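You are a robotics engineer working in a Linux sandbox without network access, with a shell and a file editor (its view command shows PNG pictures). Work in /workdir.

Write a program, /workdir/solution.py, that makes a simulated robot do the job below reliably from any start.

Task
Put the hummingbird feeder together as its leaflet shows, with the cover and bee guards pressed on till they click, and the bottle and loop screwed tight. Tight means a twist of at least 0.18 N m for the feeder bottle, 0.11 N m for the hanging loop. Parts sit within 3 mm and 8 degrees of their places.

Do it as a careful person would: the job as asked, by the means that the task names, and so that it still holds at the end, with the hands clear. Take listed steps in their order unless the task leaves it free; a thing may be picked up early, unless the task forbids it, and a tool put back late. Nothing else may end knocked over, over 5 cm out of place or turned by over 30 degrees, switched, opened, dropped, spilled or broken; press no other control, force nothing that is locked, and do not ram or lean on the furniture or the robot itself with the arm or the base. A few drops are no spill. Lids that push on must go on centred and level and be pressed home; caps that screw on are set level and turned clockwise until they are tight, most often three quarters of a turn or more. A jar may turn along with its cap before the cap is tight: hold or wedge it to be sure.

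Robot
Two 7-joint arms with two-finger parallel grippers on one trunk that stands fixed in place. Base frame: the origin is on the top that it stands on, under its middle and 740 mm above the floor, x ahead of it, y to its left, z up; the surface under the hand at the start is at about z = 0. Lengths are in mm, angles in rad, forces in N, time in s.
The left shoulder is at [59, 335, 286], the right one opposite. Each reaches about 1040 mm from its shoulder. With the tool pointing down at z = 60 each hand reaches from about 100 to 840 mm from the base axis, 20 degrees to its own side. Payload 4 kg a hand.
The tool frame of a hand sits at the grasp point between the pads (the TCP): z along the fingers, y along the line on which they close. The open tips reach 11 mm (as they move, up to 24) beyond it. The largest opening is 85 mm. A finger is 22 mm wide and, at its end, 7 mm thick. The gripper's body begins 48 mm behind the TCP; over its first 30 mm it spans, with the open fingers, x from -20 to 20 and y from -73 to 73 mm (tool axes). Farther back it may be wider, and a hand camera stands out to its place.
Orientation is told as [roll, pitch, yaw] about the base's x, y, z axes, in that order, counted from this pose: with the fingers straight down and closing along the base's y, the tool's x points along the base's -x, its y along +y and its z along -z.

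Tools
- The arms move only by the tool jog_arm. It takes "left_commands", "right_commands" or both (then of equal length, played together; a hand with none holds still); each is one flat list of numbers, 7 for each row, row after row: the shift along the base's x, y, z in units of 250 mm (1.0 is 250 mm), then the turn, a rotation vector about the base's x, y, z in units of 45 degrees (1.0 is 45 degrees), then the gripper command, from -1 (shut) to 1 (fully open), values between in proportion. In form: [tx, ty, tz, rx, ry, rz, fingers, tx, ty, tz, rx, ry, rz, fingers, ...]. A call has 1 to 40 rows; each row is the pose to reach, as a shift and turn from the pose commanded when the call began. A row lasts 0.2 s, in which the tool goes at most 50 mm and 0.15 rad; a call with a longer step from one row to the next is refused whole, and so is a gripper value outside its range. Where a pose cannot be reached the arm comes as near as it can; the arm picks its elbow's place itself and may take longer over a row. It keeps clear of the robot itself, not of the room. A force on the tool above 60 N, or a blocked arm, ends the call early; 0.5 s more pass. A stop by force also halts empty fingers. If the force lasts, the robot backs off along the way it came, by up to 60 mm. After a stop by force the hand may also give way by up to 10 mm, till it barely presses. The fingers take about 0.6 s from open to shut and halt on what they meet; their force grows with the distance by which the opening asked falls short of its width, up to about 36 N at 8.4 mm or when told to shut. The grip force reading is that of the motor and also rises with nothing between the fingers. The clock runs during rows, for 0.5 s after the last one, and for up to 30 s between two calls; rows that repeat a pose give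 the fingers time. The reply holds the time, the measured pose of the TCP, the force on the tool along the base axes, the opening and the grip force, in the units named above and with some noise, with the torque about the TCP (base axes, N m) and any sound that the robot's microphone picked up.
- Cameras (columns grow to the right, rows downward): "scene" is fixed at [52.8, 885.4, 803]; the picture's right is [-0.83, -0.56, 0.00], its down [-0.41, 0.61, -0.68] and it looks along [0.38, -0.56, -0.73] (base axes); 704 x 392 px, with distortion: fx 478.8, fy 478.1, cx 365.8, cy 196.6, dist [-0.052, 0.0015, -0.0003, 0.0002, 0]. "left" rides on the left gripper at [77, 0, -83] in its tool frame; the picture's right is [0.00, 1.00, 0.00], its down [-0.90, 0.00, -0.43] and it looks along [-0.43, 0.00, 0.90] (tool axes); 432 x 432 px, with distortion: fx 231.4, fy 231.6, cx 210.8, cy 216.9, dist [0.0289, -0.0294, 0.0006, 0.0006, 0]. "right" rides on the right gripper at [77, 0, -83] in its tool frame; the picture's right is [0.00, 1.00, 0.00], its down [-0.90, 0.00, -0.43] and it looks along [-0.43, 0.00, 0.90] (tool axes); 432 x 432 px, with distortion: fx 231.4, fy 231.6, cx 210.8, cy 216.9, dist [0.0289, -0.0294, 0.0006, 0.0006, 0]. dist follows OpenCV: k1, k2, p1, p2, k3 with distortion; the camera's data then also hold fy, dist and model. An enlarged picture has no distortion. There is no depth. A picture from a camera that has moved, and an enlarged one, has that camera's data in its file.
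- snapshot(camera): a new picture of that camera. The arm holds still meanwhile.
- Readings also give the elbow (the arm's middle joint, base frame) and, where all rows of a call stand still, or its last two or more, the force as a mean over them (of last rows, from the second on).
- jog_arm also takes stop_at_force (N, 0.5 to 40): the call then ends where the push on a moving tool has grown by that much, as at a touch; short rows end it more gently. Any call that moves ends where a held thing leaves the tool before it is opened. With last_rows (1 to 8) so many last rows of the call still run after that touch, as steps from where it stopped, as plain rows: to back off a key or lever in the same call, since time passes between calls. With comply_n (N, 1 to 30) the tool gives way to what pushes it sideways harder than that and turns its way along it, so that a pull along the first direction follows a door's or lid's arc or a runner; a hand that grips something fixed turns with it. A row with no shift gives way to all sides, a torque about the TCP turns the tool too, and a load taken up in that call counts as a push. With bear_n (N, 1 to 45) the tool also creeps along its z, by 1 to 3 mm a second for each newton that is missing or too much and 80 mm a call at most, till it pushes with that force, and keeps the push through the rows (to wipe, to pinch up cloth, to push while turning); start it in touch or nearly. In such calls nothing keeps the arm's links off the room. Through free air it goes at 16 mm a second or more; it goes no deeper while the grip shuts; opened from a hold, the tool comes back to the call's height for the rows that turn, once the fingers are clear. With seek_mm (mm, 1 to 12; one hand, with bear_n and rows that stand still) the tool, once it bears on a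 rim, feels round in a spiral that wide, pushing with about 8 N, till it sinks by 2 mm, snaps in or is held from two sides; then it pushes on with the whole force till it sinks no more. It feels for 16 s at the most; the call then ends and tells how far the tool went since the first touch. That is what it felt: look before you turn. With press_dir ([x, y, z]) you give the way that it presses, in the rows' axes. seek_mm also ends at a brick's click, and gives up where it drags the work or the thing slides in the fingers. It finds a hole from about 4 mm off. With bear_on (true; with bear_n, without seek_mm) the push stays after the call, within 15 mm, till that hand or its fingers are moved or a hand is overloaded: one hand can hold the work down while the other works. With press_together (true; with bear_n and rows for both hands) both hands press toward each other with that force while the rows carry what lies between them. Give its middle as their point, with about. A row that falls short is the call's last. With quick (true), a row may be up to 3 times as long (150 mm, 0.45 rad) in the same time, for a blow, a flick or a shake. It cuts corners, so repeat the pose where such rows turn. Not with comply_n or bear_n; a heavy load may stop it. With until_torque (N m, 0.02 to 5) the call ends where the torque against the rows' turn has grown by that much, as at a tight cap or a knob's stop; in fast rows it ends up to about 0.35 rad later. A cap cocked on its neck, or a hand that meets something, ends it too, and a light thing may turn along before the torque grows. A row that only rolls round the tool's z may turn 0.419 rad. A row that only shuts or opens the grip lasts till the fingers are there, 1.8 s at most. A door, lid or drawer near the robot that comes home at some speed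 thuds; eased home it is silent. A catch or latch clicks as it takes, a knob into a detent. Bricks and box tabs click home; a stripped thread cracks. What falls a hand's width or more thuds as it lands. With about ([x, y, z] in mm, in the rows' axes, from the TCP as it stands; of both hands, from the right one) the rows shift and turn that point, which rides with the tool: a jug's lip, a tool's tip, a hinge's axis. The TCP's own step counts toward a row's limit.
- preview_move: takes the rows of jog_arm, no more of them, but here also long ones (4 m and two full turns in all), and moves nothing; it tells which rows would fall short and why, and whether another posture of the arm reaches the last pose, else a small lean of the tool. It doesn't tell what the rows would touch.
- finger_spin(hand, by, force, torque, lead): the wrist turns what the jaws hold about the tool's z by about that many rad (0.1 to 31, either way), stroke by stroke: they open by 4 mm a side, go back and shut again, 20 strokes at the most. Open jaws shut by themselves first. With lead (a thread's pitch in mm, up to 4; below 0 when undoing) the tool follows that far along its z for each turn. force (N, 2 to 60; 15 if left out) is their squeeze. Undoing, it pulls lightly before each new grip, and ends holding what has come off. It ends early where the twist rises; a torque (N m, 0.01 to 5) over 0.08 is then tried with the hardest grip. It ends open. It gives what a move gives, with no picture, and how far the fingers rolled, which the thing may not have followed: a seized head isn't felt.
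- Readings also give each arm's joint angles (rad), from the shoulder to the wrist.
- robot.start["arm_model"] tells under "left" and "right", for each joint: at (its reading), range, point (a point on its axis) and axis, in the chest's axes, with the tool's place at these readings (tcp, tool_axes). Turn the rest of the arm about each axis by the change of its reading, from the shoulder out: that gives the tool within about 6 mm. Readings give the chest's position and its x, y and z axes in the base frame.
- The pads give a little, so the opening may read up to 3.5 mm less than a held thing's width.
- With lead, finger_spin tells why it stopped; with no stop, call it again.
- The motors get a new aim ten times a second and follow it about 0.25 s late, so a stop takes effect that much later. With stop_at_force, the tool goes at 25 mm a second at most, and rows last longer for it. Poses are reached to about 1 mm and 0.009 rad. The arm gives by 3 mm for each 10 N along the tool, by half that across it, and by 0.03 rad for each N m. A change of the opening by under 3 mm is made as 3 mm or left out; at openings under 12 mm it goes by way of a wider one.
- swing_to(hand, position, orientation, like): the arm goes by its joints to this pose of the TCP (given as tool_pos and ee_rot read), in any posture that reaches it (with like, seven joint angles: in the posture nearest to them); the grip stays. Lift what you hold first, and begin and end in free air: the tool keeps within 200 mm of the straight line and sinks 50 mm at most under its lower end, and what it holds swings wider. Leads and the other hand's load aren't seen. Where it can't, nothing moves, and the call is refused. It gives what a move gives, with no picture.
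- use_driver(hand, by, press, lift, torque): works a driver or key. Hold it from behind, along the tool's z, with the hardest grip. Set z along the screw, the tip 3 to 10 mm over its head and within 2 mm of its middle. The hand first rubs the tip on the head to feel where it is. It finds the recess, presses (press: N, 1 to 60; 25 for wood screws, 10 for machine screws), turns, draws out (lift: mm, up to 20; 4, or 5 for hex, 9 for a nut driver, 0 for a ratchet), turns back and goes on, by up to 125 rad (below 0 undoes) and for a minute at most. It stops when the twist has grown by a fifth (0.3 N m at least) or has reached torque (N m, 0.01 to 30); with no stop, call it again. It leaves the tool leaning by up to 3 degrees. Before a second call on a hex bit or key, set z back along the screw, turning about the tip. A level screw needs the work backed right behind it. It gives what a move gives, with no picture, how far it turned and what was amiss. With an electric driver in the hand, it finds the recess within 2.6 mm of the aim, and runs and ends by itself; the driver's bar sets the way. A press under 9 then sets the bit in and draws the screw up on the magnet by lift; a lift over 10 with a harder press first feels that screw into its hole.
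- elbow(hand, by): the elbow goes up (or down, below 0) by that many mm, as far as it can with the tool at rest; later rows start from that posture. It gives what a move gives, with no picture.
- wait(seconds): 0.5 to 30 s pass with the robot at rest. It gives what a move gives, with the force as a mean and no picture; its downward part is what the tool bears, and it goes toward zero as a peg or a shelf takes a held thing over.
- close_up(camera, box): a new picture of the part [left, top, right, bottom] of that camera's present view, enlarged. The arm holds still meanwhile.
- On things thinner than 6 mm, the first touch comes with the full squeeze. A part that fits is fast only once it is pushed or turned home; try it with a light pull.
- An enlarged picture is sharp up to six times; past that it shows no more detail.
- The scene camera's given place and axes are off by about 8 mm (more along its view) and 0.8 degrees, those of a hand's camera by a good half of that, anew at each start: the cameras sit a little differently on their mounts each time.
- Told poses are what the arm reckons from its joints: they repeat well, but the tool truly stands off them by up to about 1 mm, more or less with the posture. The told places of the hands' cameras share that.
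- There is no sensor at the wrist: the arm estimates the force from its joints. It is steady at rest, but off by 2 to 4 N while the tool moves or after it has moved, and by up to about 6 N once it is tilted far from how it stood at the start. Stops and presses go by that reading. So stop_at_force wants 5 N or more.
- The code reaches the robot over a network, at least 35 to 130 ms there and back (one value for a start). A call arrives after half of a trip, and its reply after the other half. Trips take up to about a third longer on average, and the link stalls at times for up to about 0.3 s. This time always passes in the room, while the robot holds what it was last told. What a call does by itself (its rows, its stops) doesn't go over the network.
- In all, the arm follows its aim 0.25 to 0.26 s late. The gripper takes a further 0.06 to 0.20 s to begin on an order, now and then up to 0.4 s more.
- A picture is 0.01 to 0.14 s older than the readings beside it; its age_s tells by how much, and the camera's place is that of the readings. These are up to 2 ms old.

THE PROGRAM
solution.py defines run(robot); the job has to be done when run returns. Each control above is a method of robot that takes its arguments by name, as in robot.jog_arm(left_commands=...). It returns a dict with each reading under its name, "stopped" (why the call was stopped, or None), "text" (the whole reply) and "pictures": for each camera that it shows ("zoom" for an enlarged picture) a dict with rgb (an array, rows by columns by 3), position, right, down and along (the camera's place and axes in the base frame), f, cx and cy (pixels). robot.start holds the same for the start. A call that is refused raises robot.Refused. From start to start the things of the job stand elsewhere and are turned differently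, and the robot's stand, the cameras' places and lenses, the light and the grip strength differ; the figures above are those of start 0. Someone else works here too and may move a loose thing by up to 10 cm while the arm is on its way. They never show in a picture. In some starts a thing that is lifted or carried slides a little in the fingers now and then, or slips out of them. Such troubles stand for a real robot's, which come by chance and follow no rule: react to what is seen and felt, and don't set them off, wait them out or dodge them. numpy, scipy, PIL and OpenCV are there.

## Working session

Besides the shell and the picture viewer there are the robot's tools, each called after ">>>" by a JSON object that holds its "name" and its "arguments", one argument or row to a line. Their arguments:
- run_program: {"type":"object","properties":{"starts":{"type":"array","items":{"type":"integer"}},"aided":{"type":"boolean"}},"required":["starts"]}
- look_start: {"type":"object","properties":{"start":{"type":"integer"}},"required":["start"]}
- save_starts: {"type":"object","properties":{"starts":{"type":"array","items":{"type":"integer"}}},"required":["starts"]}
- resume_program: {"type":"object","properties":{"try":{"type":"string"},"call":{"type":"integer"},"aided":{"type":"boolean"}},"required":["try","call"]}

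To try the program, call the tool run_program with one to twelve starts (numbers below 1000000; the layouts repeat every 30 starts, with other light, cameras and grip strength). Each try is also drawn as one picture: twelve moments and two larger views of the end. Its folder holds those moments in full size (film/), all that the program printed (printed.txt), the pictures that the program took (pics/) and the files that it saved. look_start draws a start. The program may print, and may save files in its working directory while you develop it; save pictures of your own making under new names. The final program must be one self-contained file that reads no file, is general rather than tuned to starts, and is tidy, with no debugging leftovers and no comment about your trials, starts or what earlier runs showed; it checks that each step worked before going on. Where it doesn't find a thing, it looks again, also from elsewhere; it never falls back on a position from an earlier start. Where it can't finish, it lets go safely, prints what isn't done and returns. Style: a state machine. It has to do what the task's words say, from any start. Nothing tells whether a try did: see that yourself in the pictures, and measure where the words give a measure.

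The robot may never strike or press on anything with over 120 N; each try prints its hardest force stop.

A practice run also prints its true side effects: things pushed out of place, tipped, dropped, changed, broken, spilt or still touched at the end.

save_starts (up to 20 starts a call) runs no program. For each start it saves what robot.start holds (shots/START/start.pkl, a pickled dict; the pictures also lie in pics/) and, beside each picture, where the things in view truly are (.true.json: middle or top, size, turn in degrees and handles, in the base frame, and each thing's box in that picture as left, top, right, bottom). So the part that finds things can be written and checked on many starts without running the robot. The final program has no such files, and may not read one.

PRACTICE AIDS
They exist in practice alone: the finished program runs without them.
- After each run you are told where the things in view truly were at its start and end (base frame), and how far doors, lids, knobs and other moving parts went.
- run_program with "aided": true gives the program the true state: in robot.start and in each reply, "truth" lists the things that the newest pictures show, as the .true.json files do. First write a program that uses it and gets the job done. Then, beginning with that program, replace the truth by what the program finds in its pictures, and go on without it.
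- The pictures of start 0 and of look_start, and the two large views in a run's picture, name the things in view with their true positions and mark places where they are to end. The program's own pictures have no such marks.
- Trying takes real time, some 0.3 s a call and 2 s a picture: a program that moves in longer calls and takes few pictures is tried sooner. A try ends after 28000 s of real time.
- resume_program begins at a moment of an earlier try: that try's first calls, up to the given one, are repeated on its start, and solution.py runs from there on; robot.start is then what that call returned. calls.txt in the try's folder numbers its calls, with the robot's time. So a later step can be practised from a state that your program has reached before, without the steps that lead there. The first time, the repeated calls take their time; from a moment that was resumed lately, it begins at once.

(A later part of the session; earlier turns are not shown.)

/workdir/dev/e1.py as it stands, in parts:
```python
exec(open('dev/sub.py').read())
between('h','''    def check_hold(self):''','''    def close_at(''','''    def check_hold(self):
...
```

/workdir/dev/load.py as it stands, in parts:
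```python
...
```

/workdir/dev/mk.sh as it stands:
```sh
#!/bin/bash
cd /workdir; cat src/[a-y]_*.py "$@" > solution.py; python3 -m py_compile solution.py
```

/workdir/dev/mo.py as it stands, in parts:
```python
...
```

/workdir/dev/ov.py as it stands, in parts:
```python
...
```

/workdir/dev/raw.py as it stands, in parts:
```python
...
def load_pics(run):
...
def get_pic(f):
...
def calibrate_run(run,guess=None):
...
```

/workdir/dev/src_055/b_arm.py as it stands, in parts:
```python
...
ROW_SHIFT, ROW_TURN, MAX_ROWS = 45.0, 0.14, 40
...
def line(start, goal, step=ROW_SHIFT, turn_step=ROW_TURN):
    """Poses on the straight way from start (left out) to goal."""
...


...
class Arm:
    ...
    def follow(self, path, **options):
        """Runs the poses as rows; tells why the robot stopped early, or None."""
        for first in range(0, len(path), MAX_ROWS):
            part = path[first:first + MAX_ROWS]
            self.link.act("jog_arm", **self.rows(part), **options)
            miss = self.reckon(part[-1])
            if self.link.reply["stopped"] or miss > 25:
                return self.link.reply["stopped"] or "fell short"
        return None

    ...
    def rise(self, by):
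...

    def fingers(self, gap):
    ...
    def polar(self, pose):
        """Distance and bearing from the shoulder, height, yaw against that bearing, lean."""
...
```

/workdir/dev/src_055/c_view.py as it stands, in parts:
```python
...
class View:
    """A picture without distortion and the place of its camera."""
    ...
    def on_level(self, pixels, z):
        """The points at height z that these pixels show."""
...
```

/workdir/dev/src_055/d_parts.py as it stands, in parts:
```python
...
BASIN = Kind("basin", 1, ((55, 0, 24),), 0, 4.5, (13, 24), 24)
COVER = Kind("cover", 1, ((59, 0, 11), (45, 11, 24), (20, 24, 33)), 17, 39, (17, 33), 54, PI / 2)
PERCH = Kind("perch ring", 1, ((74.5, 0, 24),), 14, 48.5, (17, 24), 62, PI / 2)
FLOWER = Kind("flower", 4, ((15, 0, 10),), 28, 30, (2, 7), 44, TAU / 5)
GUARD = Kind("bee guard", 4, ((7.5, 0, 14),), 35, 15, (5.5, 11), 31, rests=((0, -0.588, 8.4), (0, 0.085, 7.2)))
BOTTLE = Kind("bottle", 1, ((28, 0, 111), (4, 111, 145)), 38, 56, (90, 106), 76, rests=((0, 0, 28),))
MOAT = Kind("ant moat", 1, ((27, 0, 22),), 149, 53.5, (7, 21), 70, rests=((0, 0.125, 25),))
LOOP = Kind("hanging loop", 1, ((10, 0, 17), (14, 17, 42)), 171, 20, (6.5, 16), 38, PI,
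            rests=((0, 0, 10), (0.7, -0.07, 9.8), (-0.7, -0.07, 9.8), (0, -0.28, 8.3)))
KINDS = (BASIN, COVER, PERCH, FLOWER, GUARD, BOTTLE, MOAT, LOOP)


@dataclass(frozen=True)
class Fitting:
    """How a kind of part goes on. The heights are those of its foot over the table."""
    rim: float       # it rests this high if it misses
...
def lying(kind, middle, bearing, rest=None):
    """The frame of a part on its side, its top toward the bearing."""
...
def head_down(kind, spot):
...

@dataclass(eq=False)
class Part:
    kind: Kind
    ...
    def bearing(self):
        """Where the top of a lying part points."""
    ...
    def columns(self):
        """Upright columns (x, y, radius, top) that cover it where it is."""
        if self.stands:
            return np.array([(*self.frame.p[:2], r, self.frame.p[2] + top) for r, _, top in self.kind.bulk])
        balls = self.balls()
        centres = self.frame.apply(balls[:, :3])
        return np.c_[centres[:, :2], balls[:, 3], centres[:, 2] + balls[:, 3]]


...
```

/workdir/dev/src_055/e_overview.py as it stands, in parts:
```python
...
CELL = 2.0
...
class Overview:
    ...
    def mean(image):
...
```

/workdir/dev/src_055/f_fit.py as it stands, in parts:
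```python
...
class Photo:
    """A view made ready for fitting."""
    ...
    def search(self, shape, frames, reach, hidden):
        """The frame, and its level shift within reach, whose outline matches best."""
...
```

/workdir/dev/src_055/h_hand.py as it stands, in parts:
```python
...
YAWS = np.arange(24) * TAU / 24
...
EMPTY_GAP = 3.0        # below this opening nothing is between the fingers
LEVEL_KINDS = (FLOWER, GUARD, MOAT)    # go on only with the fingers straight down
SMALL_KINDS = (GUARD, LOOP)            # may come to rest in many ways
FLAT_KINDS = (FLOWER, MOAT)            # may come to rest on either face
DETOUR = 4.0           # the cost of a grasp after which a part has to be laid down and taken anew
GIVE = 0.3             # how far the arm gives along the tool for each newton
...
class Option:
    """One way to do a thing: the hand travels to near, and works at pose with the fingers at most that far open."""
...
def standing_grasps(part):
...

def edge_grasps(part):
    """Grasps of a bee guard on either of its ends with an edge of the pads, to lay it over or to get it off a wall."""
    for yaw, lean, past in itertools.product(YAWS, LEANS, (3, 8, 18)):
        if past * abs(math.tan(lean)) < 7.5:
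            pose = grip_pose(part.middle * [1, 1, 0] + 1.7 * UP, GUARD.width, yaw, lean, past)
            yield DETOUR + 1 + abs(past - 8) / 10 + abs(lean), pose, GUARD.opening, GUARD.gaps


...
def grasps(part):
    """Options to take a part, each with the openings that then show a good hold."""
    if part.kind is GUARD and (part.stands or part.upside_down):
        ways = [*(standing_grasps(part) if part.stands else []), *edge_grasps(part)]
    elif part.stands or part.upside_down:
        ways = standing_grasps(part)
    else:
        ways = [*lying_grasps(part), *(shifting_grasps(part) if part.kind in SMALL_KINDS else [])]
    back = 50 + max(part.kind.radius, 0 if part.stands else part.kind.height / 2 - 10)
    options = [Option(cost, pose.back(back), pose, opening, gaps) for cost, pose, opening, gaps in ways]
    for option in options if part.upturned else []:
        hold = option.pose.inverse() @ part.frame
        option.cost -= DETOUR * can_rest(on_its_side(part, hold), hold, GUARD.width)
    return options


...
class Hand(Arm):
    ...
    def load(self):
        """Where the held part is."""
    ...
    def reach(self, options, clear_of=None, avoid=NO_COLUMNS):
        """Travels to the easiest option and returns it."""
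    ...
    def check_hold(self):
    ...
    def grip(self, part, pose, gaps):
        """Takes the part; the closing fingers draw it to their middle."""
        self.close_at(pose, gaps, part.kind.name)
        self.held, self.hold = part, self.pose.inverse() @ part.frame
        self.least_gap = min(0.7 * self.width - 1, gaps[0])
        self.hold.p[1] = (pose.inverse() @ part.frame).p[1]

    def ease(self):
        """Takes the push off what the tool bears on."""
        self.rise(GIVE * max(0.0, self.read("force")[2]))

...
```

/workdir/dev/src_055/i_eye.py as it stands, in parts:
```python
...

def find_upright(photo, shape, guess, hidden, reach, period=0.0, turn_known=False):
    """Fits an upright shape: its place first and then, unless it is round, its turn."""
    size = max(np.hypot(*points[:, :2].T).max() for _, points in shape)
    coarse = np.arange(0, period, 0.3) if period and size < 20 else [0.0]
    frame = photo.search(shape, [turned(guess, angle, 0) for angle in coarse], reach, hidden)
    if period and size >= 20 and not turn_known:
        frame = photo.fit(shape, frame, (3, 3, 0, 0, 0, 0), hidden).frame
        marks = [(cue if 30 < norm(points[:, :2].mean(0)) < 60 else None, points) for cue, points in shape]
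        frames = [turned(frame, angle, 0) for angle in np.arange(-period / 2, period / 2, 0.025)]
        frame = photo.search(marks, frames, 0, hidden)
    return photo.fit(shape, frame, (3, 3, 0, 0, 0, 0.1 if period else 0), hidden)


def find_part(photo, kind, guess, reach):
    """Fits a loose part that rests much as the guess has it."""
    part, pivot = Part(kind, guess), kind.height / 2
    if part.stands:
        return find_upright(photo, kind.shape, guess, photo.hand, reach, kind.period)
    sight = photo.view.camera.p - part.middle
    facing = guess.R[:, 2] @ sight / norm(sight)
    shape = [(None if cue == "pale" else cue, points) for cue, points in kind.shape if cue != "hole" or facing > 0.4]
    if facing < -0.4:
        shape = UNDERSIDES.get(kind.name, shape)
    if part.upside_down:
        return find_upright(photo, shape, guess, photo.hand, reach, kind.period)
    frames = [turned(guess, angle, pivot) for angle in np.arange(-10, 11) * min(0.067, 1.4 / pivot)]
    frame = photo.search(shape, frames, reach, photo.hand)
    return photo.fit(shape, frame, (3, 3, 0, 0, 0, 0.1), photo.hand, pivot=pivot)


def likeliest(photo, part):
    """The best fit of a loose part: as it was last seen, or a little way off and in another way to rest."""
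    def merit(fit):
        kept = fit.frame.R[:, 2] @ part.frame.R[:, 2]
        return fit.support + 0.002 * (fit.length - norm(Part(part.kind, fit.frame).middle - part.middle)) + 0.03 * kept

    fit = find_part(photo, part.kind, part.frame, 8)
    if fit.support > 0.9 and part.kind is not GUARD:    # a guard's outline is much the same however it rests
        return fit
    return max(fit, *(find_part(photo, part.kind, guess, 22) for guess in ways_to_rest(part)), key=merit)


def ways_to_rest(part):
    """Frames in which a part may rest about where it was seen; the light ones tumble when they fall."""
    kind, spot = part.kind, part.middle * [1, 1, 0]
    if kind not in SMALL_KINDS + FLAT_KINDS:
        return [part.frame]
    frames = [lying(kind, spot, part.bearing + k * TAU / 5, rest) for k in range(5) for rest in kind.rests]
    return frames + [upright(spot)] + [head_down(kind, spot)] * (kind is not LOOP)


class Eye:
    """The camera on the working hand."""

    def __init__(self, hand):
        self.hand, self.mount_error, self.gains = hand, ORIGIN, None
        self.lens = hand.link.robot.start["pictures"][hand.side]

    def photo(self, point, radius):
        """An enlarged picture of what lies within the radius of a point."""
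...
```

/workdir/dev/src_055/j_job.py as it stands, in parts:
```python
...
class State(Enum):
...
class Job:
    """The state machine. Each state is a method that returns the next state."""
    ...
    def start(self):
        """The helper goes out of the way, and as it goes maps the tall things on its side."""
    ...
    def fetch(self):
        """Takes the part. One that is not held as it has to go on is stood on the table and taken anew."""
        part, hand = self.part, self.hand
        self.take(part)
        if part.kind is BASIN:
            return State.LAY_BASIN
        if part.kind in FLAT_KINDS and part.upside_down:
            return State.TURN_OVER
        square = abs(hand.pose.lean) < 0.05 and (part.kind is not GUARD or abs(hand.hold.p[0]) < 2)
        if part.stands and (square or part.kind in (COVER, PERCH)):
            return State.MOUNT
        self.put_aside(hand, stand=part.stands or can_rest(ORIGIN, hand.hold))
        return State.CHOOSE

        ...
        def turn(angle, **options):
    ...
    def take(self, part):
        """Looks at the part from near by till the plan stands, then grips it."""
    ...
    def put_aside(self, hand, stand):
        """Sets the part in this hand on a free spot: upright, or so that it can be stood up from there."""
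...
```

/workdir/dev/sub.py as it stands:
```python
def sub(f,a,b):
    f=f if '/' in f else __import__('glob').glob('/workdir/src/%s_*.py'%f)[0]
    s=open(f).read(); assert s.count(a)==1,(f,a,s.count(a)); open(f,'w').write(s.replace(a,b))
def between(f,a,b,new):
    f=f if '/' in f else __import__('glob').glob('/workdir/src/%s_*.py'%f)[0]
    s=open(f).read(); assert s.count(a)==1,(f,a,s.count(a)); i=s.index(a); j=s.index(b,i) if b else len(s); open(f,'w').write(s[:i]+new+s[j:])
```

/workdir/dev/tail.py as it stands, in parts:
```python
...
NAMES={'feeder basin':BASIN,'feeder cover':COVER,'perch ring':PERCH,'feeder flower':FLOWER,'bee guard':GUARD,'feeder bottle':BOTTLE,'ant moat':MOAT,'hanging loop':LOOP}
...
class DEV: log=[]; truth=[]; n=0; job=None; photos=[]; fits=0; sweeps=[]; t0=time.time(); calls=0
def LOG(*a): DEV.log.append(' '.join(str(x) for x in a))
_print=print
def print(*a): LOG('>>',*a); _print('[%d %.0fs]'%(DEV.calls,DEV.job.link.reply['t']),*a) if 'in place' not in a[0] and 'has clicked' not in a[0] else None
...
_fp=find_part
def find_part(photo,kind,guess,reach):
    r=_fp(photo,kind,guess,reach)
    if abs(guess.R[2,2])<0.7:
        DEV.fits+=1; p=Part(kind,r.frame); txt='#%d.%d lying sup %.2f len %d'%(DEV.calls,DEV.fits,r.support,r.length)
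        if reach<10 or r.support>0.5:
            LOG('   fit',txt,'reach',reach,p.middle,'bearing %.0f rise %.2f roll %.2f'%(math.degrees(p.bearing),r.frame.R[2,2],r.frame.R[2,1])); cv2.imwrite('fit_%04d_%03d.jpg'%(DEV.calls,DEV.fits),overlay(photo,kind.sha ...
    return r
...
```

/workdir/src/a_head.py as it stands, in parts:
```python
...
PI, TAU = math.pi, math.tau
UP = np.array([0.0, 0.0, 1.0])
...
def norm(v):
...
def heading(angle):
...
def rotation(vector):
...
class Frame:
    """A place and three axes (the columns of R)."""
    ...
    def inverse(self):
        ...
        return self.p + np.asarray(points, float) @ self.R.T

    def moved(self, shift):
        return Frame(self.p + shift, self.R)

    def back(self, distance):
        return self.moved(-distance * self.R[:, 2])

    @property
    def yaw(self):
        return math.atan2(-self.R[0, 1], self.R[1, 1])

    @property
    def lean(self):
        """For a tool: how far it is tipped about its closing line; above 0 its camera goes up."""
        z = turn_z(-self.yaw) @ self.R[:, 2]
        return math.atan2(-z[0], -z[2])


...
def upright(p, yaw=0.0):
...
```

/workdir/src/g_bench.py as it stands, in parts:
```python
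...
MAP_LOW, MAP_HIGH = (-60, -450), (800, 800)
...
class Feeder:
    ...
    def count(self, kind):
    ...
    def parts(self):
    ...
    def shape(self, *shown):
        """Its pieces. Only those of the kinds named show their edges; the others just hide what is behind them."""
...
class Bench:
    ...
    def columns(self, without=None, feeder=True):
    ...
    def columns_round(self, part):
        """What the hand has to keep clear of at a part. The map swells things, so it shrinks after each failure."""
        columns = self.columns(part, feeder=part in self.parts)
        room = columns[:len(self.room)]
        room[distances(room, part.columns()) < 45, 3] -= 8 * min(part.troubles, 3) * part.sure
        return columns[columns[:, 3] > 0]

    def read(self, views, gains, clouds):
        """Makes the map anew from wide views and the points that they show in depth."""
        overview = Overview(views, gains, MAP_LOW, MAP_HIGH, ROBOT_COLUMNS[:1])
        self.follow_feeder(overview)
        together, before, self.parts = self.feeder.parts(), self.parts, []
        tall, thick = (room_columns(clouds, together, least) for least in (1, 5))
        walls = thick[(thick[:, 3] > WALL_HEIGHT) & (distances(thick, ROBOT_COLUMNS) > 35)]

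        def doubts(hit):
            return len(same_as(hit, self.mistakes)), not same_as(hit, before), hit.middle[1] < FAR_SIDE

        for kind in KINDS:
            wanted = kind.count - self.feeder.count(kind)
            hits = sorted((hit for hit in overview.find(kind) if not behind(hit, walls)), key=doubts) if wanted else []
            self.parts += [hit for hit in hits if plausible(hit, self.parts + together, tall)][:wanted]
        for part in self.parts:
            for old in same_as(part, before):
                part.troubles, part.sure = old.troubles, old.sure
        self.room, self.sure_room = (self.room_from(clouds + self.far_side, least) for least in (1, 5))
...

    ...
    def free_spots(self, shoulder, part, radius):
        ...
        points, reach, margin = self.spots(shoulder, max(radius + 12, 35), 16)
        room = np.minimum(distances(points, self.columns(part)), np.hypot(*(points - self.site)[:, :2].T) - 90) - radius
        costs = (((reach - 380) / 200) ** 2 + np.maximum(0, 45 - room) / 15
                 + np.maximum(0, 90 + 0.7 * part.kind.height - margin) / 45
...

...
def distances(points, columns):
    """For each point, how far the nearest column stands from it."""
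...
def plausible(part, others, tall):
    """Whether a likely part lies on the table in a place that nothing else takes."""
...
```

```bash
cd /workdir; python - <<'E'
exec(open('dev/sub.py').read())
sub('d','''KINDS = (BASIN, COVER, PERCH, FLOWER, GUARD, BOTTLE, MOAT, LOOP)
''','''KINDS = (BASIN, COVER, PERCH, FLOWER, GUARD, BOTTLE, MOAT, LOOP)
WIDE_KINDS = (BASIN, COVER, PERCH)     # may come to rest on top of another part
FLAT_KINDS = (FLOWER, MOAT)            # may come to rest on either face
SMALL_KINDS = (GUARD, LOOP)            # may come to rest in many ways
LEVEL_KINDS = (FLOWER, GUARD, MOAT)    # go on only with the fingers straight down
''')
sub('h','''LEVEL_KINDS = (FLOWER, GUARD, MOAT)    # go on only with the fingers straight down
SMALL_KINDS = (GUARD, LOOP)            # may come to rest in many ways
FLAT_KINDS = (FLOWER, MOAT)            # may come to rest on either face
''','')
sub('d','''@dataclass(eq=False)
class Part:''','''def propped_up(kind, level, bearing, angle):
    """The frame of a part whose rim is lifted toward the bearing."""
    return Frame(level.p + UP * kind.radius * math.sin(angle), rotation(angle * heading(bearing - PI / 2)) @ level.R)


@dataclass(eq=False)
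class Part:''')
sub('d','''    @property
    def upturned(self):''','''    @property
    def propped(self):
        """A wide part that rests on another."""
        return self.kind in WIDE_KINDS and self.frame.p[2] > 3

    @property
    def upturned(self):''')
sub('d','''        if self.stands:
            return np.array([(*self.frame.p[:2]''','''        if self.frame.R[2, 2] > 0.999:
            return np.array([(*self.frame.p[:2]''')
between('i','def find_upright(','def find_part(','''def find_upright(photo, shape, guess, hidden, reach, period=0.0, turn_known=False, free=False):
    """Fits an upright shape: its place first and then, unless it is round, its turn. If free, it may tip and rise."""
    def spun_by(frame, angles):
        return [frame @ upright([0, 0, 0], angle) for angle in angles]

    size = max(np.hypot(*points[:, :2].T).max() for _, points in shape)
    slack = (3, 3, 6, 0.15, 0.15) if free else (3, 3, 0, 0, 0)
    coarse = np.arange(0, period, 0.3) if period and size < 20 else [0.0]
    frame = photo.search(shape, spun_by(guess, coarse), reach, hidden)
    if free:
        frame = photo.fit(shape, frame, (*slack, 0), hidden, 5).frame
    if period and size >= 20 and not turn_known:
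        frame = photo.fit(shape, frame, (*slack, 0), hidden).frame
        marks = [(cue if 30 < norm(points[:, :2].mean(0)) < 60 else None, points) for cue, points in shape]
        frame = photo.search(marks, spun_by(frame, np.arange(-period / 2, period / 2, 0.025)), 0, hidden)
    return photo.fit(shape, frame, (*slack, 0.1 if period else 0), hidden)


''')
sub('i','''    if part.stands:
        return find_upright(photo, kind.shape, guess, photo.hand, reach, kind.period)
''','''    if part.stands:
        fit = find_upright(photo, kind.shape, guess, photo.hand, reach, kind.period, free=part.propped)
        if part.propped and not Part(kind, fit.frame).propped:
            return find_part(photo, kind, upright(fit.frame.p * [1, 1, 0], fit.frame.yaw), 4)
        return fit
''')
between('i','def likeliest(','class Eye','''def likeliest(photo, part):
    """The best fit of a loose part: as it was last seen, or a little way off and in another way to rest."""
    def merit(fit):
        found, kept = Part(part.kind, fit.frame), fit.frame.R[:, 2] @ part.frame.R[:, 2]
        return fit.support + 0.002 * (fit.length - norm(found.middle - part.middle)) + 0.03 * kept - 0.3 * found.propped

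    fit = find_part(photo, part.kind, part.frame, 8)
    if fit.support > {BASIN: 0.7, PERCH: 0.8, GUARD: 1}.get(part.kind, 0.9):    # a guard looks alike however it rests
        return fit
    return max(fit, *(find_part(photo, part.kind, guess, 22) for guess in ways_to_rest(part)), key=merit)


def ways_to_rest(part):
    """Frames in which a part may rest about where it was seen; the light ones tumble when they fall."""
    kind, spot = part.kind, part.middle * [1, 1, 0]
    if kind is BOTTLE:
        return [part.frame]
    if kind in WIDE_KINDS:
        level = upright(spot, part.frame.yaw)
        tipped = [propped_up(kind, level, k * TAU / 5, angle) for k in range(5) for angle in (0.14, 0.35)]
        return [level, level.moved(UP * 20), *tipped]
    frames = [lying(kind, spot, part.bearing + k * TAU / 5, rest) for k in range(5) for rest in kind.rests]
    return frames + [upright(spot)] + [head_down(kind, spot)] * (kind is not LOOP)


''')
E
cat > dev/ttest.py <<'E'
exec(open('/workdir/dev/load.py').read()); exec(open('/workdir/dev/raw.py').read())
np.set_printoptions(precision=2,suppress=True,linewidth=200)
run='055_start116'; P=load_pics(run); err,gains=calibrate_run(run); err=Frame(*err)
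ims=[]
for n in (294,349,392,467,510,552,637,762):
    ph=Photo(View(get_pic(P[n,'zoom']),err,54),gains)
    c=ph.view.on_level(np.array(ph.rgb.shape[1::-1])/2,16.)
    part=Part(COVER,upright([c[0],c[1],0])); t=time.time()
    f=likeliest(ph,part); ax=f.frame.R[:,2]
    print(n,'sup %.2f'%f.support,f.frame.p,'tilt %.2f toward %.0f'%(math.acos(min(1,ax[2])),math.degrees(math.atan2(ax[1],ax[0]))),'yaw %.0f'%(math.degrees(f.frame.yaw)%90),'%.1fs'%(time.time()-t),[round(find_part(ph,COVER,g,22).support,2) for g in ways_to_rest(part)])
E
python dev/ttest.py
```

```text
cal [ 2.76 -1.96 -2.92] 0.08996090420159307
294 sup 1.00 [356.03 301.08   0.  ] tilt 0.00 toward 0 yaw 60 0.1s [np.float64(1.0), np.float64(1.0), np.float64(1.0), np.float64(0.36), np.float64(1.0), np.float64(1.0), np.float64(1.0), np.float64(1.0), np.float64(1.0), np.float64(1.0), np.float64(1.0), np.float64(1.0)]
349 sup 0.99 [414.77 190.62   7.25] tilt 0.13 toward 144 yaw 26 1.1s [np.float64(0.48), np.float64(0.99), np.float64(0.99), np.float64(0.99), np.float64(0.99), np.float64(0.99), np.float64(0.99), np.float64(0.99), np.float64(0.99), np.float64(0.99), np.float64(0.99), np.float64(0.99)]
392 sup 0.99 [414.67 190.58   7.53] tilt 0.13 toward 145 yaw 26 1.1s [np.float64(0.36), np.float64(0.99), np.float64(0.99), np.float64(0.99), np.float64(0.99), np.float64(0.99), np.float64(0.99), np.float64(0.99), np.float64(0.99), np.float64(0.99), np.float64(0.99), np.float64(0.99)]
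467 sup 0.99 [414.5  190.73   7.12] tilt 0.13 toward 144 yaw 26 1.1s [np.float64(0.47), np.float64(0.99), np.float64(0.99), np.float64(0.99), np.float64(0.99), np.float64(0.99), np.float64(0.99), np.float64(0.99), np.float64(0.99), np.float64(0.99), np.float64(0.99), np.float64(0.99)]
510 sup 0.99 [414.46 190.77   7.17] tilt 0.12 toward 144 yaw 26 1.1s [np.float64(0.46), np.float64(0.99), np.float64(0.99), np.float64(0.98), np.float64(0.99), np.float64(0.99), np.float64(0.99), np.float64(0.99), np.float64(0.99), np.float64(0.99), np.float64(0.99), np.float64(0.98)]
552 sup 0.98 [414.61 190.92   6.99] tilt 0.12 toward 145 yaw 26 1.1s [np.float64(0.47), np.float64(0.98), np.float64(0.98), np.float64(0.98), np.float64(0.98), np.float64(0.98), np.float64(0.98), np.float64(0.98), np.float64(0.98), np.float64(0.98), np.float64(0.98), np.float64(0.98)]
637 sup 0.99 [414.55 190.78   7.25] tilt 0.13 toward 144 yaw 26 1.1s [np.float64(0.46), np.float64(0.99), np.float64(0.99), np.float64(0.99), np.float64(0.99), np.float64(0.99), np.float64(0.99), np.float64(0.99), np.float64(0.99), np.float64(0.99), np.float64(0.99), np.float64(0.99)]
762 sup 0.98 [414.55 190.94   7.21] tilt 0.13 toward 144 yaw 26 1.1s [np.float64(0.48), np.float64(0.98), np.float64(0.98), np.float64(0.98), np.float64(0.98), np.float64(0.98), np.float64(0.98), np.float64(0.98), np.float64(0.98), np.float64(0.98), np.float64(0.98), np.float64(0.98)]
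```

```bash
cd /workdir; python - <<'E'
exec(open('dev/sub.py').read())
sub('i','''        tipped = [propped_up(kind, level, k * TAU / 5, angle) for k in range(5) for angle in (0.14, 0.35)]
        return [level, level.moved(UP * 20), *tipped]
''','''        return [level, level.moved(UP * 20)] + [propped_up(kind, level, k * TAU / 5, 0.3) for k in range(5)]
''')
sub('i','- 0.3 * found.propped','- 0.2 * found.propped')
sub('h','''def edge_grasps(part):''','''def propped_grasps(part):
    """The grasps of a standing part, tipped as the part is."""
    level = upright(part.frame.p, part.frame.yaw)
    for cost, pose, opening, gaps in standing_grasps(Part(part.kind, level)):
        yield cost, part.frame @ level.inverse() @ pose, opening, gaps


def edge_grasps(part):''')
sub('h','''    elif part.stands or part.upside_down:
        ways = standing_grasps(part)
''','''    elif part.stands or part.upside_down:
        ways = propped_grasps(part) if part.propped else standing_grasps(part)
''')
sub('h','''        self.hold.p[1] = (pose.inverse() @ part.frame).p[1]

''','''        self.hold.p[1] = (pose.inverse() @ part.frame).p[1]
        if part.propped:
            self.rise(45)

''')
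sub('b','''        """Runs the poses as rows; tells why the robot stopped early, or None."""
''','''        """Runs the poses as rows; tells why the robot stopped early, or None."""
        if turn_between(self.aim, path[0]) > ROW_TURN and not options:
            path = line(self.aim, path[0]) + path[1:]
''')
E
grep -n "follow(" src/*.py | head -30
```

```text
src/b_arm.py:120:    def follow(self, path, **options):
src/b_arm.py:133:        return self.follow(line(self.aim, goal) + [goal])
src/b_arm.py:137:        return self.follow(line(self.aim, goal, step), stop_at_force=force) is not None
src/b_arm.py:144:        self.follow([self.aim] * 3)
src/b_arm.py:163:        self.follow(self.arc([start, np.r_[start[:2], max(start[2], min(z, start[2] + 120)), start[3:]],
src/b_arm.py:174:        self.follow([Frame(wrist, rotation(turn * share) @ start.R).back(-WRIST_TO_TCP) for share in [*shares[1:], 1]])
src/b_arm.py:193:            self.follow(self.arc([self.polar_now(), np.array(station)]))
src/h_hand.py:229:        why = self.follow(path)
src/h_hand.py:293:        self.follow([self.aim] * 5, bear_n=push)
src/h_hand.py:299:        why = self.follow([Frame(self.aim.p, turn_z(a) @ self.aim.R) for a in turns], **options)
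src/j_job.py:388:            hand.follow(way + way[-1:])
```

```bash
cd /workdir; python - <<'E'
exec(open('dev/sub.py').read())
sub('b','''        if turn_between(self.aim, path[0]) > ROW_TURN and not options:
            path = line(self.aim, path[0]) + path[1:]
''','''        path = line(self.aim, path[0], ROW_SHIFT + 2, ROW_TURN + 0.005) + path[1:]
''')
sub('g','''columns = self.columns(part, feeder=part in self.parts)''','''columns = self.columns(part, feeder=part in self.parts and not part.propped)''')
sub('g','''        room = np.minimum(distances(points, self.columns(part)), np.hypot(*(points - self.site)[:, :2].T) - 90) - radius
''','''        columns = self.columns(None if part.propped else part)
        room = np.minimum(distances(points, columns), np.hypot(*(points - self.site)[:, :2].T) - 90) - radius
''')
sub('g','''            self.parts += [hit for hit in hits if plausible(hit, self.parts + together, tall)][:wanted]
''','''            others = self.parts + ([] if kind in WIDE_KINDS else together)
            self.parts += [hit for hit in hits if plausible(hit, others, tall)][:wanted]
''')
sub('j','''        self.take(part)
        if part.kind is BASIN:
''','''        self.take(part)
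        if part.propped:    # what it lay on has yet to be mapped
            self.put_aside(hand, stand=True)
            return State.SURVEY
        if part.kind is BASIN:
''')
E
head -22 dev/tail_g.py | cut -c1-220; grep -c . dev/tail_g.py; grep -n "class H" dev/tail_*.py
```

```text
# drop tests of flowers and the moat
import random
class H: on=True; drops={}; rng=random.Random(1)
_mount=Job.mount
def mount(job):
    part,hand=job.part,job.hand; n=H.drops.get(part.kind,0)
    if H.on and part.kind is MOAT and n<3:
        H.drops[part.kind]=n+1; r=H.rng
        spots=job.bench.free_spots(hand.shoulder,part,55) or job.bench.free_spots(hand.shoulder,part,30)
        z,lean=(r.uniform(45,52),r.uniform(1.35,1.45)) if n!=1 else (r.uniform(140,210),r.uniform(0,0.4)); dy=r.uniform(0,TAU)
        poses=[(c,tool_pose(p+UP*z,y+dy,lean)) for c,p in spots[::7] for y in YAWS[::6]]
        o=hand.reach([Option(c,p.moved(UP*60),p,part.kind.opening) for c,p in poses]); hand.go(o.pose)
        hand.fingers(part.kind.opening); hand.rise(80); hand.fingers(0)
        job.link.robot.snapshot(camera='scene'); T=[t for t in DEV.truth if NAMES.get(t['name']) is part.kind and t['centre'][2]<30]
        others=[q.middle for q in job.bench.loose(part.kind) if q is not part]
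        T=[t for t in T if all(norm(np.subtract(t['centre'],m))>6 for m in others)]
        _print('  DROP',part.kind.name,o.pose.p.round(),'lean %.1f'%lean,[(t['centre'],t['tilt']) for t in T]); LOG('DROP',T)
        hand.check_hold()
    return _mount(job)
Job.mount=mount
34
dev/tail_d.py:5:class H: on=True; drops=0; flips=0; rng=random.Random(1); most=7
dev/tail_f.py:4:class H: todo=None; lie=False; back=[]
dev/tail_g.py:5:class H: on=True; drops={}; rng=random.Random(1)
```

```bash
cd /workdir; cat > dev/tail_w.py <<'E'


# drop tests of the wide parts
import random
class H: drops={}; rng=random.Random(1); most={BASIN:1,COVER:2,PERCH:2}; last=PERCH
def drop(job):
    part,hand=job.part,job.hand; kind=part.kind; n=H.drops.get(kind,0); r=H.rng
    if n>=H.most.get(kind,0): return
    H.drops[kind]=n+1
    for _ in range(30):
        if kind is not BASIN and n==0: target=job.feeder.parts()[-1]; off=r.uniform(0,95); name='feeder'
        else:
            target=r.choice([p for p in job.bench.parts if p is not part]); off=kind.radius+r.uniform(-20,5); name=target.kind.name
        p=target.middle*[1,1,0]+off*heading(r.uniform(0,TAU)); col,row=((p[:2]-MAP_LOW)/CELL).astype(int)
        if not 280<hand.polar(upright(p))[0]<560 or job.bench.margins[row,col]<70: continue
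        z=max(target.columns()[:,3].max()+25,60)+r.uniform(0,25)
        poses=[upright(p+UP*z,y)@hand.hold.inverse() for y in YAWS]
        try: hand.reach([Option(0,q,q,kind.opening+10) for q in poses])
        except Blocked: continue
        hand.fingers(kind.opening+10); hand.rise(60); hand.fingers(0)
        job.link.robot.snapshot(camera='scene'); T=[t for t in DEV.truth if NAMES.get(t['name']) is kind]
        _print('  DROP',kind.name,'on',name,'off %.0f'%off,[(t['centre'],t['tilt']) for t in T]); LOG('DROP',name,off,T)
        hand.check_hold()
def dropping(f):
    def g(job): drop(job); return f(job)
    return g
Job.mount=dropping(Job.mount); Job.lay_basin=dropping(Job.lay_basin)
_choose=Job.choose
def choose(job):
    if job.feeder.count(H.last)==H.last.count and not job.owed or len(job.troubles)>13: return State.FINISH
    return _choose(job)
Job.choose=choose
_run0=run
def run(robot):
    H.rng=random.Random(int(robot.start['pictures']['scene']['rgb'].sum()))
    _run0(robot)
E
dev/mk.sh dev/tail.py dev/tail_w.py
```

```text
(no output)
```

>>> {"name": "run_program", "arguments": {
  "starts": [0,2,5,9,12,23],
  "aided": true
}}

```text
start 0: the program ran to its end; ended at 686 s after 475 calls; force stops 0; side effects: none; picture: runs/058_start0/film.png
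truly, at the start (base frame, mm): feeder basin middle [289.0, 342.0, 12.0], turned -92.0 degrees; perch ring middle [263.0, 168.0, 12.0], turned -84.0 degrees; feeder flower middle [351.0, 486.0, 5.0], turned -149.0 degrees; feeder flower middle [408.0, 285.0, 5.0], turned -116.0 degrees; feeder flower middle [521.0, 35.0, 5.0], turned 140.0 degrees; feeder flower middle [542.0, 130.0, 5.0], turned 59.0 degrees; ant moat middle [479.0, 519.0, 11.0], turned -110.0 degrees; feeder cover middle [196.0, 485.0, 17.0], turned -93.0 degrees; bee guard middle [406.0, 542.0, 7.0], turned 133.0 degrees; bee guard middle [406.0, 386.0, 7.0], turned -103.0 degrees; bee guard middle [496.0, 330.0, 7.0], turned 160.0 degrees; bee guard middle [382.0, 170.0, 7.0], turned -14.0 degrees; feeder bottle middle [407.0, 631.0, 28.0], turned 27.0 degrees; hanging loop middle [461.0, 219.0, 10.0], turned 10.0 degrees; feeder leaflet middle [634.0, 460.0, 133.0], turned -90.0 degrees; sealing ring middle [385.0, -20.0, 5.0], turned -90.0 degrees
truly, at the end (base frame, mm): feeder basin middle [417.0, 486.0, 23.0], turned -87.0 degrees; perch ring middle [263.0, 168.0, 12.0], turned -84.0 degrees; feeder flower middle [347.0, 486.0, 5.0], turned -153.0 degrees; feeder flower middle [408.0, 285.0, 5.0], turned -116.0 degrees; feeder flower middle [521.0, 35.0, 5.0], turned 140.0 degrees; feeder flower middle [542.0, 130.0, 5.0], turned 59.0 degrees; ant moat middle [479.0, 519.0, 11.0], turned -110.0 degrees; feeder cover middle [196.0, 485.0, 17.0], turned -93.0 degrees; bee guard middle [406.0, 596.0, 7.0], turned 129.0 degrees; bee guard middle [276.0, 573.0, 7.0], turned -73.0 degrees; bee guard middle [496.0, 330.0, 7.0], turned 160.0 degrees; bee guard middle [382.0, 170.0, 7.0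], turned -14.0 degrees; feeder bottle middle [380.0, 686.0, 28.0], turned 117.0 degrees; hanging loop middle [461.0, 219.0, 10.0], turned 10.0 degrees
truly, parts that move: spinner crank turns from 0 (shut) to 360 (open) degrees: 0 at the start, 0 to 0 on the way, 0 at the end
  DROP basin on ant moat off 54 [([417.0, 486.0, 23.0], 15)]
[132 174s] lay_basin: the basin has slipped out of the fingers
[173 211s] choose: no basin is in sight
[210 261s] choose: no basin is in sight
[249 322s] choose: no basin is in sight
[286 377s] choose: no basin is in sight
[323 428s] choose: no basin is in sight
[361 488s] choose: no basin is in sight
[399 550s] choose: no basin is in sight
[436 609s] choose: no basin is in sight
[475 686s] not done: basin, cover, perch ring, flower, bee guard, bottle, ant moat, hanging loop

start 2: the program ran to its end; ended at 1198 s after 798 calls; force stops 0; side effects: none; picture: runs/058_start2/film.png
truly, at the start (base frame, mm): feeder basin middle [284.0, 186.0, 12.0], turned -97.0 degrees; perch ring middle [194.0, -33.0, 12.0], turned -90.0 degrees; feeder flower middle [358.0, 337.0, 5.0], turned 18.0 degrees; feeder flower middle [476.0, -23.0, 5.0], turned 132.0 degrees; feeder flower middle [184.0, 225.0, 5.0], turned 88.0 degrees; feeder flower middle [442.0, -116.0, 5.0], turned 60.0 degrees; ant moat middle [394.0, 202.0, 11.0], turned 162.0 degrees; feeder cover middle [215.0, 354.0, 17.0], turned -153.0 degrees; bee guard middle [338.0, -107.0, 7.0], turned -94.0 degrees; bee guard middle [464.0, 321.0, 7.0], turned 158.0 degrees; bee guard middle [538.0, -24.0, 7.0], turned 177.0 degrees; bee guard middle [445.0, -222.0, 7.0], turned 35.0 degrees; feeder bottle middle [398.0, 416.0, 28.0], turned 3.0 degrees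; hanging loop middle [383.0, 39.0, 10.0], turned -147.0 degrees; feeder leaflet middle [634.0, 260.0, 133.0], turned -90.0 degrees; salad oil bottle middle [770.0, -170.0, 259.0], turned 170.0 degrees
truly, at the end (base frame, mm): feeder basin middle [388.0, 85.0, 12.0], turned -100.0 degrees; perch ring middle [461.0, 56.0, 37.0], turned -63.0 degrees; feeder flower middle [358.0, 337.0, 5.0], turned 18.0 degrees; feeder flower middle [476.0, -27.0, 5.0], turned 133.0 degrees; feeder flower middle [184.0, 225.0, 5.0], turned 88.0 degrees; feeder flower middle [444.0, -136.0, 5.0], turned 52.0 degrees; ant moat middle [394.0, 202.0, 11.0], turned 162.0 degrees; feeder cover middle [388.0, 85.0, 34.0], turned 135.0 degrees; bee guard middle [338.0, -107.0, 7.0], turned -94.0 degrees; bee guard middle [464.0, 321.0, 7.0], turned 158.0 degrees; bee guard middle [538.0, -24.0, 7.0], turned 177.0 degrees; bee guard middle [445.0, -222.0, 7.0], turned 35.0 degrees; feeder bottle middle [259.0, -49.0, 27.0], turned -177.0 degrees; hanging loop middle [464.0, 243.0, 8.0], turned -35.0 degrees; sealing ring middle [385.0, -220.0, 5.0], turned -90.0 degrees; fountain bowl middle [265.0, -285.0, 14.0], turned -90.0 degrees
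truly, parts that move: spinner crank turns from 0 (shut) to 360 (open) degrees: 0 at the start, 0 to 0 on the way, 0 at the end
  DROP basin on flower off 42 [([433.0, -95.0, 18.0], 8)]
[133 185s] lay_basin: the basin has slipped out of the fingers
  DROP cover on feeder off 21 [([435.0, 46.0, 32.0], 15)]
[264 395s] mount: the cover has slipped out of the fingers
  DROP cover on perch ring off 41 [([254.0, -25.0, 29.0], 13)]
[380 580s] mount: the cover has slipped out of the fingers
  DROP perch ring on feeder off 90 [([461.0, 56.0, 37.0], 21)]
[522 783s] mount: the perch ring has slipped out of the fingers
[562 820s] choose: no perch ring is in sight
[615 920s] choose: no perch ring is in sight
[654 962s] choose: no perch ring is in sight
[706 1061s] choose: no perch ring is in sight
[743 1098s] choose: no perch ring is in sight
[798 1198s] not done: perch ring, flower, bee guard, bottle, ant moat, hanging loop

start 5: the program ran to its end; ended at 1006 s after 681 calls; force stops 0; side effects: none; picture: runs/058_start5/film.png
truly, at the start (base frame, mm): feeder basin middle [295.0, 261.0, 12.0], turned -78.0 degrees; perch ring middle [247.0, 73.0, 12.0], turned -97.0 degrees; feeder flower middle [459.0, -31.0, 5.0], turned 158.0 degrees; feeder flower middle [259.0, 381.0, 5.0], turned 153.0 degrees; feeder flower middle [536.0, 74.0, 5.0], turned 146.0 degrees; feeder flower middle [459.0, 234.0, 5.0], turned 133.0 degrees; ant moat middle [411.0, 344.0, 11.0], turned -114.0 degrees; feeder cover middle [158.0, 469.0, 17.0], turned 3.0 degrees; bee guard middle [389.0, 438.0, 7.0], turned 140.0 degrees; bee guard middle [148.0, 310.0, 7.0], turned -53.0 degrees; bee guard middle [466.0, 19.0, 7.0], turned -82.0 degrees; bee guard middle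 [226.0, -38.0, 7.0], turned -174.0 degrees; feeder bottle middle [477.0, 476.0, 28.0], turned 100.0 degrees; hanging loop middle [488.0, 138.0, 10.0], turned 119.0 degrees; sealing ring middle [385.0, -120.0, 5.0], turned -90.0 degrees; feeder leaflet middle [635.0, 348.0, 133.0], turned -91.0 degrees
truly, at the end (base frame, mm): feeder basin middle [373.0, 172.0, 12.0], turned -153.0 degrees; perch ring middle [374.0, 173.0, 26.0], turned -90.0 degrees; feeder flower middle [459.0, -31.0, 5.0], turned 158.0 degrees; feeder flower middle [259.0, 381.0, 5.0], turned 153.0 degrees; feeder flower middle [536.0, 74.0, 5.0], turned 146.0 degrees; feeder flower middle [463.0, 237.0, 5.0], turned 114.0 degrees; ant moat middle [411.0, 344.0, 11.0], turned -114.0 degrees; feeder cover middle [373.0, 172.0, 34.0], turned -90.0 degrees; bee guard middle [413.0, 388.0, 7.0], turned 103.0 degrees; bee guard middle [148.0, 310.0, 7.0], turned -53.0 degrees; bee guard middle [466.0, 19.0, 7.0], turned -82.0 degrees; bee guard middle [227.0, -44.0, 7.0], turned -175.0 degrees; feeder bottle middle [477.0, 476.0, 28.0], turned 100.0 degrees; hanging loop middle [493.0, 133.0, 8.0], turned 157.0 degrees; feeder leaflet middle [635.0, 348.0, 133.0], turned -91.0 degrees; sealing ring middle [385.0, -120.0, 5.0], turned -90.0 degrees
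truly, parts that move: spinner crank turns from 0 (shut) to 360 (open) degrees: 0 at the start, 0 to 0 on the way, 0 at the end
  DROP basin on bee guard off 36 [([368.0, 513.0, 12.0], 0)]
[116 156s] lay_basin: the basin has slipped out of the fingers
  DROP cover on feeder off 87 [([269.0, 174.0, 30.0], 14)]
[189 263s] mount: the cover has slipped out of the fingers
  DROP cover on bee guard off 52 [([241.0, 13.0, 36.0], 5)]
[303 439s] mount: the cover has slipped out of the fingers
  DROP perch ring on feeder off 40 [([417.0, 171.0, 32.0], 12)]
[446 652s] mount: the perch ring has slipped out of the fingers
  DROP perch ring on ant moat off 65 [([346.0, 345.0, 24.0], 9)]
[561 827s] mount: the perch ring has slipped out of the fingers
[681 1006s] not done: flower, bee guard, bottle, ant moat, hanging loop

start 9: the program ran to its end; ended at 992 s after 637 calls; force stops 0; side effects: none; picture: runs/058_start9/film.png
truly, at the start (base frame, mm): feeder basin middle [236.0, 313.0, 12.0], turned -117.0 degrees; perch ring middle [182.0, 116.0, 12.0], turned -137.0 degrees; feeder flower middle [471.0, 58.0, 5.0], turned 162.0 degrees; feeder flower middle [443.0, 2.0, 5.0], turned 106.0 degrees; feeder flower middle [382.0, 251.0, 5.0], turned 96.0 degrees; feeder flower middle [342.0, 158.0, 5.0], turned -61.0 degrees; ant moat middle [418.0, 440.0, 11.0], turned -114.0 degrees; feeder cover middle [131.0, 507.0, 17.0], turned 79.0 degrees; bee guard middle [399.0, 97.0, 7.0], turned 120.0 degrees; bee guard middle [350.0, 403.0, 7.0], turned 121.0 degrees; bee guard middle [371.0, -10.0, 7.0], turned -134.0 degrees; bee guard middle [336.0, 88.0, 7.0], turned -58.0 degrees; feeder bottle middle [304.0, 507.0, 28.0], turned 153.0 degrees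; hanging loop middle [328.0, 592.0, 10.0], turned 94.0 degrees; sealing ring middle [335.0, -70.0, 5.0], turned -90.0 degrees; feeder leaflet middle [584.0, 410.0, 133.0], turned -90.0 degrees
truly, at the end (base frame, mm): feeder basin middle [494.0, 16.0, 12.0], turned -150.0 degrees; perch ring middle [182.0, 116.0, 12.0], turned -137.0 degrees; feeder flower middle [291.0, 31.0, 5.0], turned 137.0 degrees; feeder flower middle [388.0, 254.0, 5.0], turned 137.0 degrees; feeder flower middle [500.0, 126.0, 5.0], turned 96.0 degrees; feeder flower middle [372.0, 333.0, 5.0], turned -48.0 degrees; ant moat middle [418.0, 440.0, 11.0], turned -114.0 degrees; feeder cover middle [342.0, 479.0, 44.0], turned 27.0 degrees; bee guard middle [416.0, 76.0, 7.0], turned 128.0 degrees; bee guard middle [462.0, 296.0, 7.0], turned -128.0 degrees; bee guard middle [371.0, -10.0, 7.0], turned -134.0 degrees; bee guard middle [336.0, 88.0, 7.0], turned -58.0 degrees; feeder bottle middle [324.0, 544.0, 28.0], turned 61.0 degrees; hanging loop middle [328.0, 592.0, 10.0], turned 94.0 degrees; feeder leaflet middle [584.0, 410.0, 133.0], turned -90.0 degrees
truly, parts that move: spinner crank turns from 0 (shut) to 360 (open) degrees: 0 at the start, 0 to 0 on the way, 0 at the end
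  DROP basin on bee guard off 57 [([367.0, 141.0, 12.0], 0)]
[147 204s] lay_basin: the basin has slipped out of the fingers
  DROP cover on feeder off 20 [([469.0, -44.0, 31.0], 15)]
[249 365s] mount: the cover has slipped out of the fingers
  DROP cover on bottle off 52 [([342.0, 479.0, 44.0], 30)]
[360 552s] mount: the cover has slipped out of the fingers
[400 594s] choose: no cover is in sight
[441 682s] clear_way: the bottle is not where it was
[479 722s] choose: no cover is in sight
[517 780s] choose: no cover is in sight
[557 864s] clear_way: the left hand finds no clear pose within reach
[557 864s] choose: no cover is in sight
[595 905s] choose: no cover is in sight
[636 990s] clear_way: the left hand finds no clear pose within reach
[637 992s] not done: cover, perch ring, flower, bee guard, bottle, ant moat, hanging loop

start 12: the program ran to its end; ended at 989 s after 674 calls; force stops 0; side effects: none; picture: runs/058_start12/film.png
truly, at the start (base frame, mm): feeder basin middle [310.0, 202.0, 12.0], turned -87.0 degrees; perch ring middle [160.0, 36.0, 12.0], turned -165.0 degrees; feeder flower middle [406.0, 123.0, 5.0], turned -4.0 degrees; feeder flower middle [376.0, 385.0, 5.0], turned -97.0 degrees; feeder flower middle [513.0, -93.0, 5.0], turned -163.0 degrees; feeder flower middle [130.0, 218.0, 5.0], turned 126.0 degrees; ant moat middle [314.0, 533.0, 11.0], turned -58.0 degrees; feeder cover middle [261.0, 399.0, 17.0], turned 12.0 degrees; bee guard middle [465.0, 273.0, 7.0], turned 95.0 degrees; bee guard middle [473.0, 211.0, 7.0], turned 113.0 degrees; bee guard middle [347.0, 293.0, 7.0], turned -122.0 degrees; bee guard middle [505.0, 157.0, 7.0], turned 144.0 degrees; feeder bottle middle [440.0, 519.0,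 28.0], turned -133.0 degrees; hanging loop middle [169.0, 283.0, 10.0], turned 90.0 degrees; sealing ring middle [385.0, -120.0, 5.0], turned -90.0 degrees; feeder leaflet middle [634.0, 360.0, 133.0], turned -90.0 degrees
truly, at the end (base frame, mm): feeder basin middle [390.0, 143.0, 12.0], turned -66.0 degrees; perch ring middle [160.0, 36.0, 12.0], turned -165.0 degrees; feeder flower middle [337.0, 503.0, 5.0], turned -41.0 degrees; feeder flower middle [513.0, -93.0, 5.0], turned -163.0 degrees; feeder flower middle [130.0, 218.0, 5.0], turned 126.0 degrees; ant moat middle [313.0, 535.0, 11.0], turned -56.0 degrees; feeder cover middle [390.0, 469.0, 42.0], turned 7.0 degrees; bee guard middle [465.0, 273.0, 7.0], turned 95.0 degrees; bee guard middle [473.0, 211.0, 7.0], turned 113.0 degrees; bee guard middle [347.0, 293.0, 7.0], turned -122.0 degrees; bee guard middle [505.0, 157.0, 7.0], turned 144.0 degrees; feeder bottle middle [444.0, 515.0, 27.0], turned -43.0 degrees; hanging loop middle [169.0, 283.0, 10.0], turned 90.0 degrees
truly, parts that move: spinner crank turns from 0 (shut) to 360 (open) degrees: 0 at the start, 0 to 0 on the way, 0 at the end
  DROP basin on flower off 58 [([422.0, 359.0, 12.0], 0)]
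[132 171s] lay_basin: the basin has slipped out of the fingers
  DROP cover on feeder off 32 [([362.0, 203.0, 31.0], 15)]
[209 278s] mount: the cover has slipped out of the fingers
  DROP cover on bottle off 58 [([390.0, 469.0, 42.0], 29)]
[320 448s] mount: the cover has slipped out of the fingers
[361 488s] choose: no cover is in sight
[401 581s] clear_way: the bottle is not where it was
[439 620s] choose: no cover is in sight
[477 676s] choose: no cover is in sight
[518 757s] clear_way: the bottle is not where it was
[556 793s] choose: no cover is in sight
[594 850s] choose: no cover is in sight
[635 931s] clear_way: the bottle is not where it was
[674 989s] not done: cover, perch ring, flower, bee guard, bottle, ant moat, hanging loop

start 23: the program ran to its end; ended at 1127 s after 781 calls; force stops 0; side effects: none; picture: runs/058_start23/film.png
truly, at the start (base frame, mm): feeder basin middle [251.0, 413.0, 12.0], turned -95.0 degrees; perch ring middle [240.0, 198.0, 12.0], turned -15.0 degrees; feeder flower middle [394.0, 244.0, 5.0], turned -110.0 degrees; feeder flower middle [356.0, 482.0, 5.0], turned -171.0 degrees; feeder flower middle [547.0, 123.0, 5.0], turned 172.0 degrees; feeder flower middle [129.0, 456.0, 5.0], turned 174.0 degrees; ant moat middle [265.0, 661.0, 11.0], turned 71.0 degrees; feeder cover middle [133.0, 568.0, 17.0], turned -159.0 degrees; bee guard middle [250.0, 519.0, 7.0], turned -123.0 degrees; bee guard middle [411.0, 391.0, 7.0], turned -40.0 degrees; bee guard middle [416.0, 464.0, 7.0], turned -155.0 degrees; bee guard middle [345.0, 401.0, 7.0], turned -119.0 degrees; feeder bottle middle [385.0, 589.0, 28.0], turned 90.0 degrees; hanging loop middle [360.0, 343.0, 10.0], turned 76.0 degrees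; feeder leaflet middle [589.0, 499.0, 133.0], turned -90.0 degrees; sealing ring middle [335.0, 30.0, 5.0], turned -90.0 degrees
truly, at the end (base frame, mm): feeder basin middle [445.0, 151.0, 12.0], turned -139.0 degrees; perch ring middle [498.0, 204.0, 38.0], turned -2.0 degrees; feeder flower middle [397.0, 234.0, 5.0], turned -104.0 degrees; feeder flower middle [356.0, 482.0, 5.0], turned -171.0 degrees; feeder flower middle [547.0, 123.0, 5.0], turned 172.0 degrees; feeder flower middle [129.0, 456.0, 5.0], turned 174.0 degrees; ant moat middle [265.0, 661.0, 11.0], turned 71.0 degrees; feeder cover middle [445.0, 151.0, 34.0], turned 90.0 degrees; bee guard middle [250.0, 519.0, 7.0], turned -123.0 degrees; bee guard middle [411.0, 391.0, 7.0], turned -40.0 degrees; bee guard middle [416.0, 464.0, 7.0], turned -155.0 degrees; bee guard middle [377.0, 368.0, 7.0], turned -159.0 degrees; feeder bottle middle [170.0, 586.0, 28.0], turned -150.0 degrees; hanging loop middle [344.0, 322.0, 8.0], turned 46.0 degrees
truly, parts that move: spinner crank turns from 0 (shut) to 360 (open) degrees: 0 at the start, 0 to 0 on the way, 0 at the end; spinner basket turns from 0 (shut) to 360 (open) degrees: 0 at the start, 0 to 0 on the way, 0 at the end
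  DROP basin on hanging loop off 59 [([381.0, 414.0, 20.0], 11)]
[118 153s] lay_basin: the basin has slipped out of the fingers
  DROP cover on feeder off 71 [([396.0, 207.0, 31.0], 14)]
[248 348s] mount: the cover has slipped out of the fingers
  DROP cover on hanging loop off 49 [([335.0, 378.0, 24.0], 7)]
[361 521s] mount: the cover has slipped out of the fingers
  DROP perch ring on feeder off 69 [([498.0, 204.0, 38.0], 21)]
[504 721s] mount: the perch ring has slipped out of the fingers
[545 762s] choose: no perch ring is in sight
[598 860s] choose: no perch ring is in sight
[636 896s] choose: no perch ring is in sight
[689 997s] choose: no perch ring is in sight
[726 1030s] choose: no perch ring is in sight
[781 1127s] not done: perch ring, flower, bee guard, bottle, ant moat, hanging loop
```

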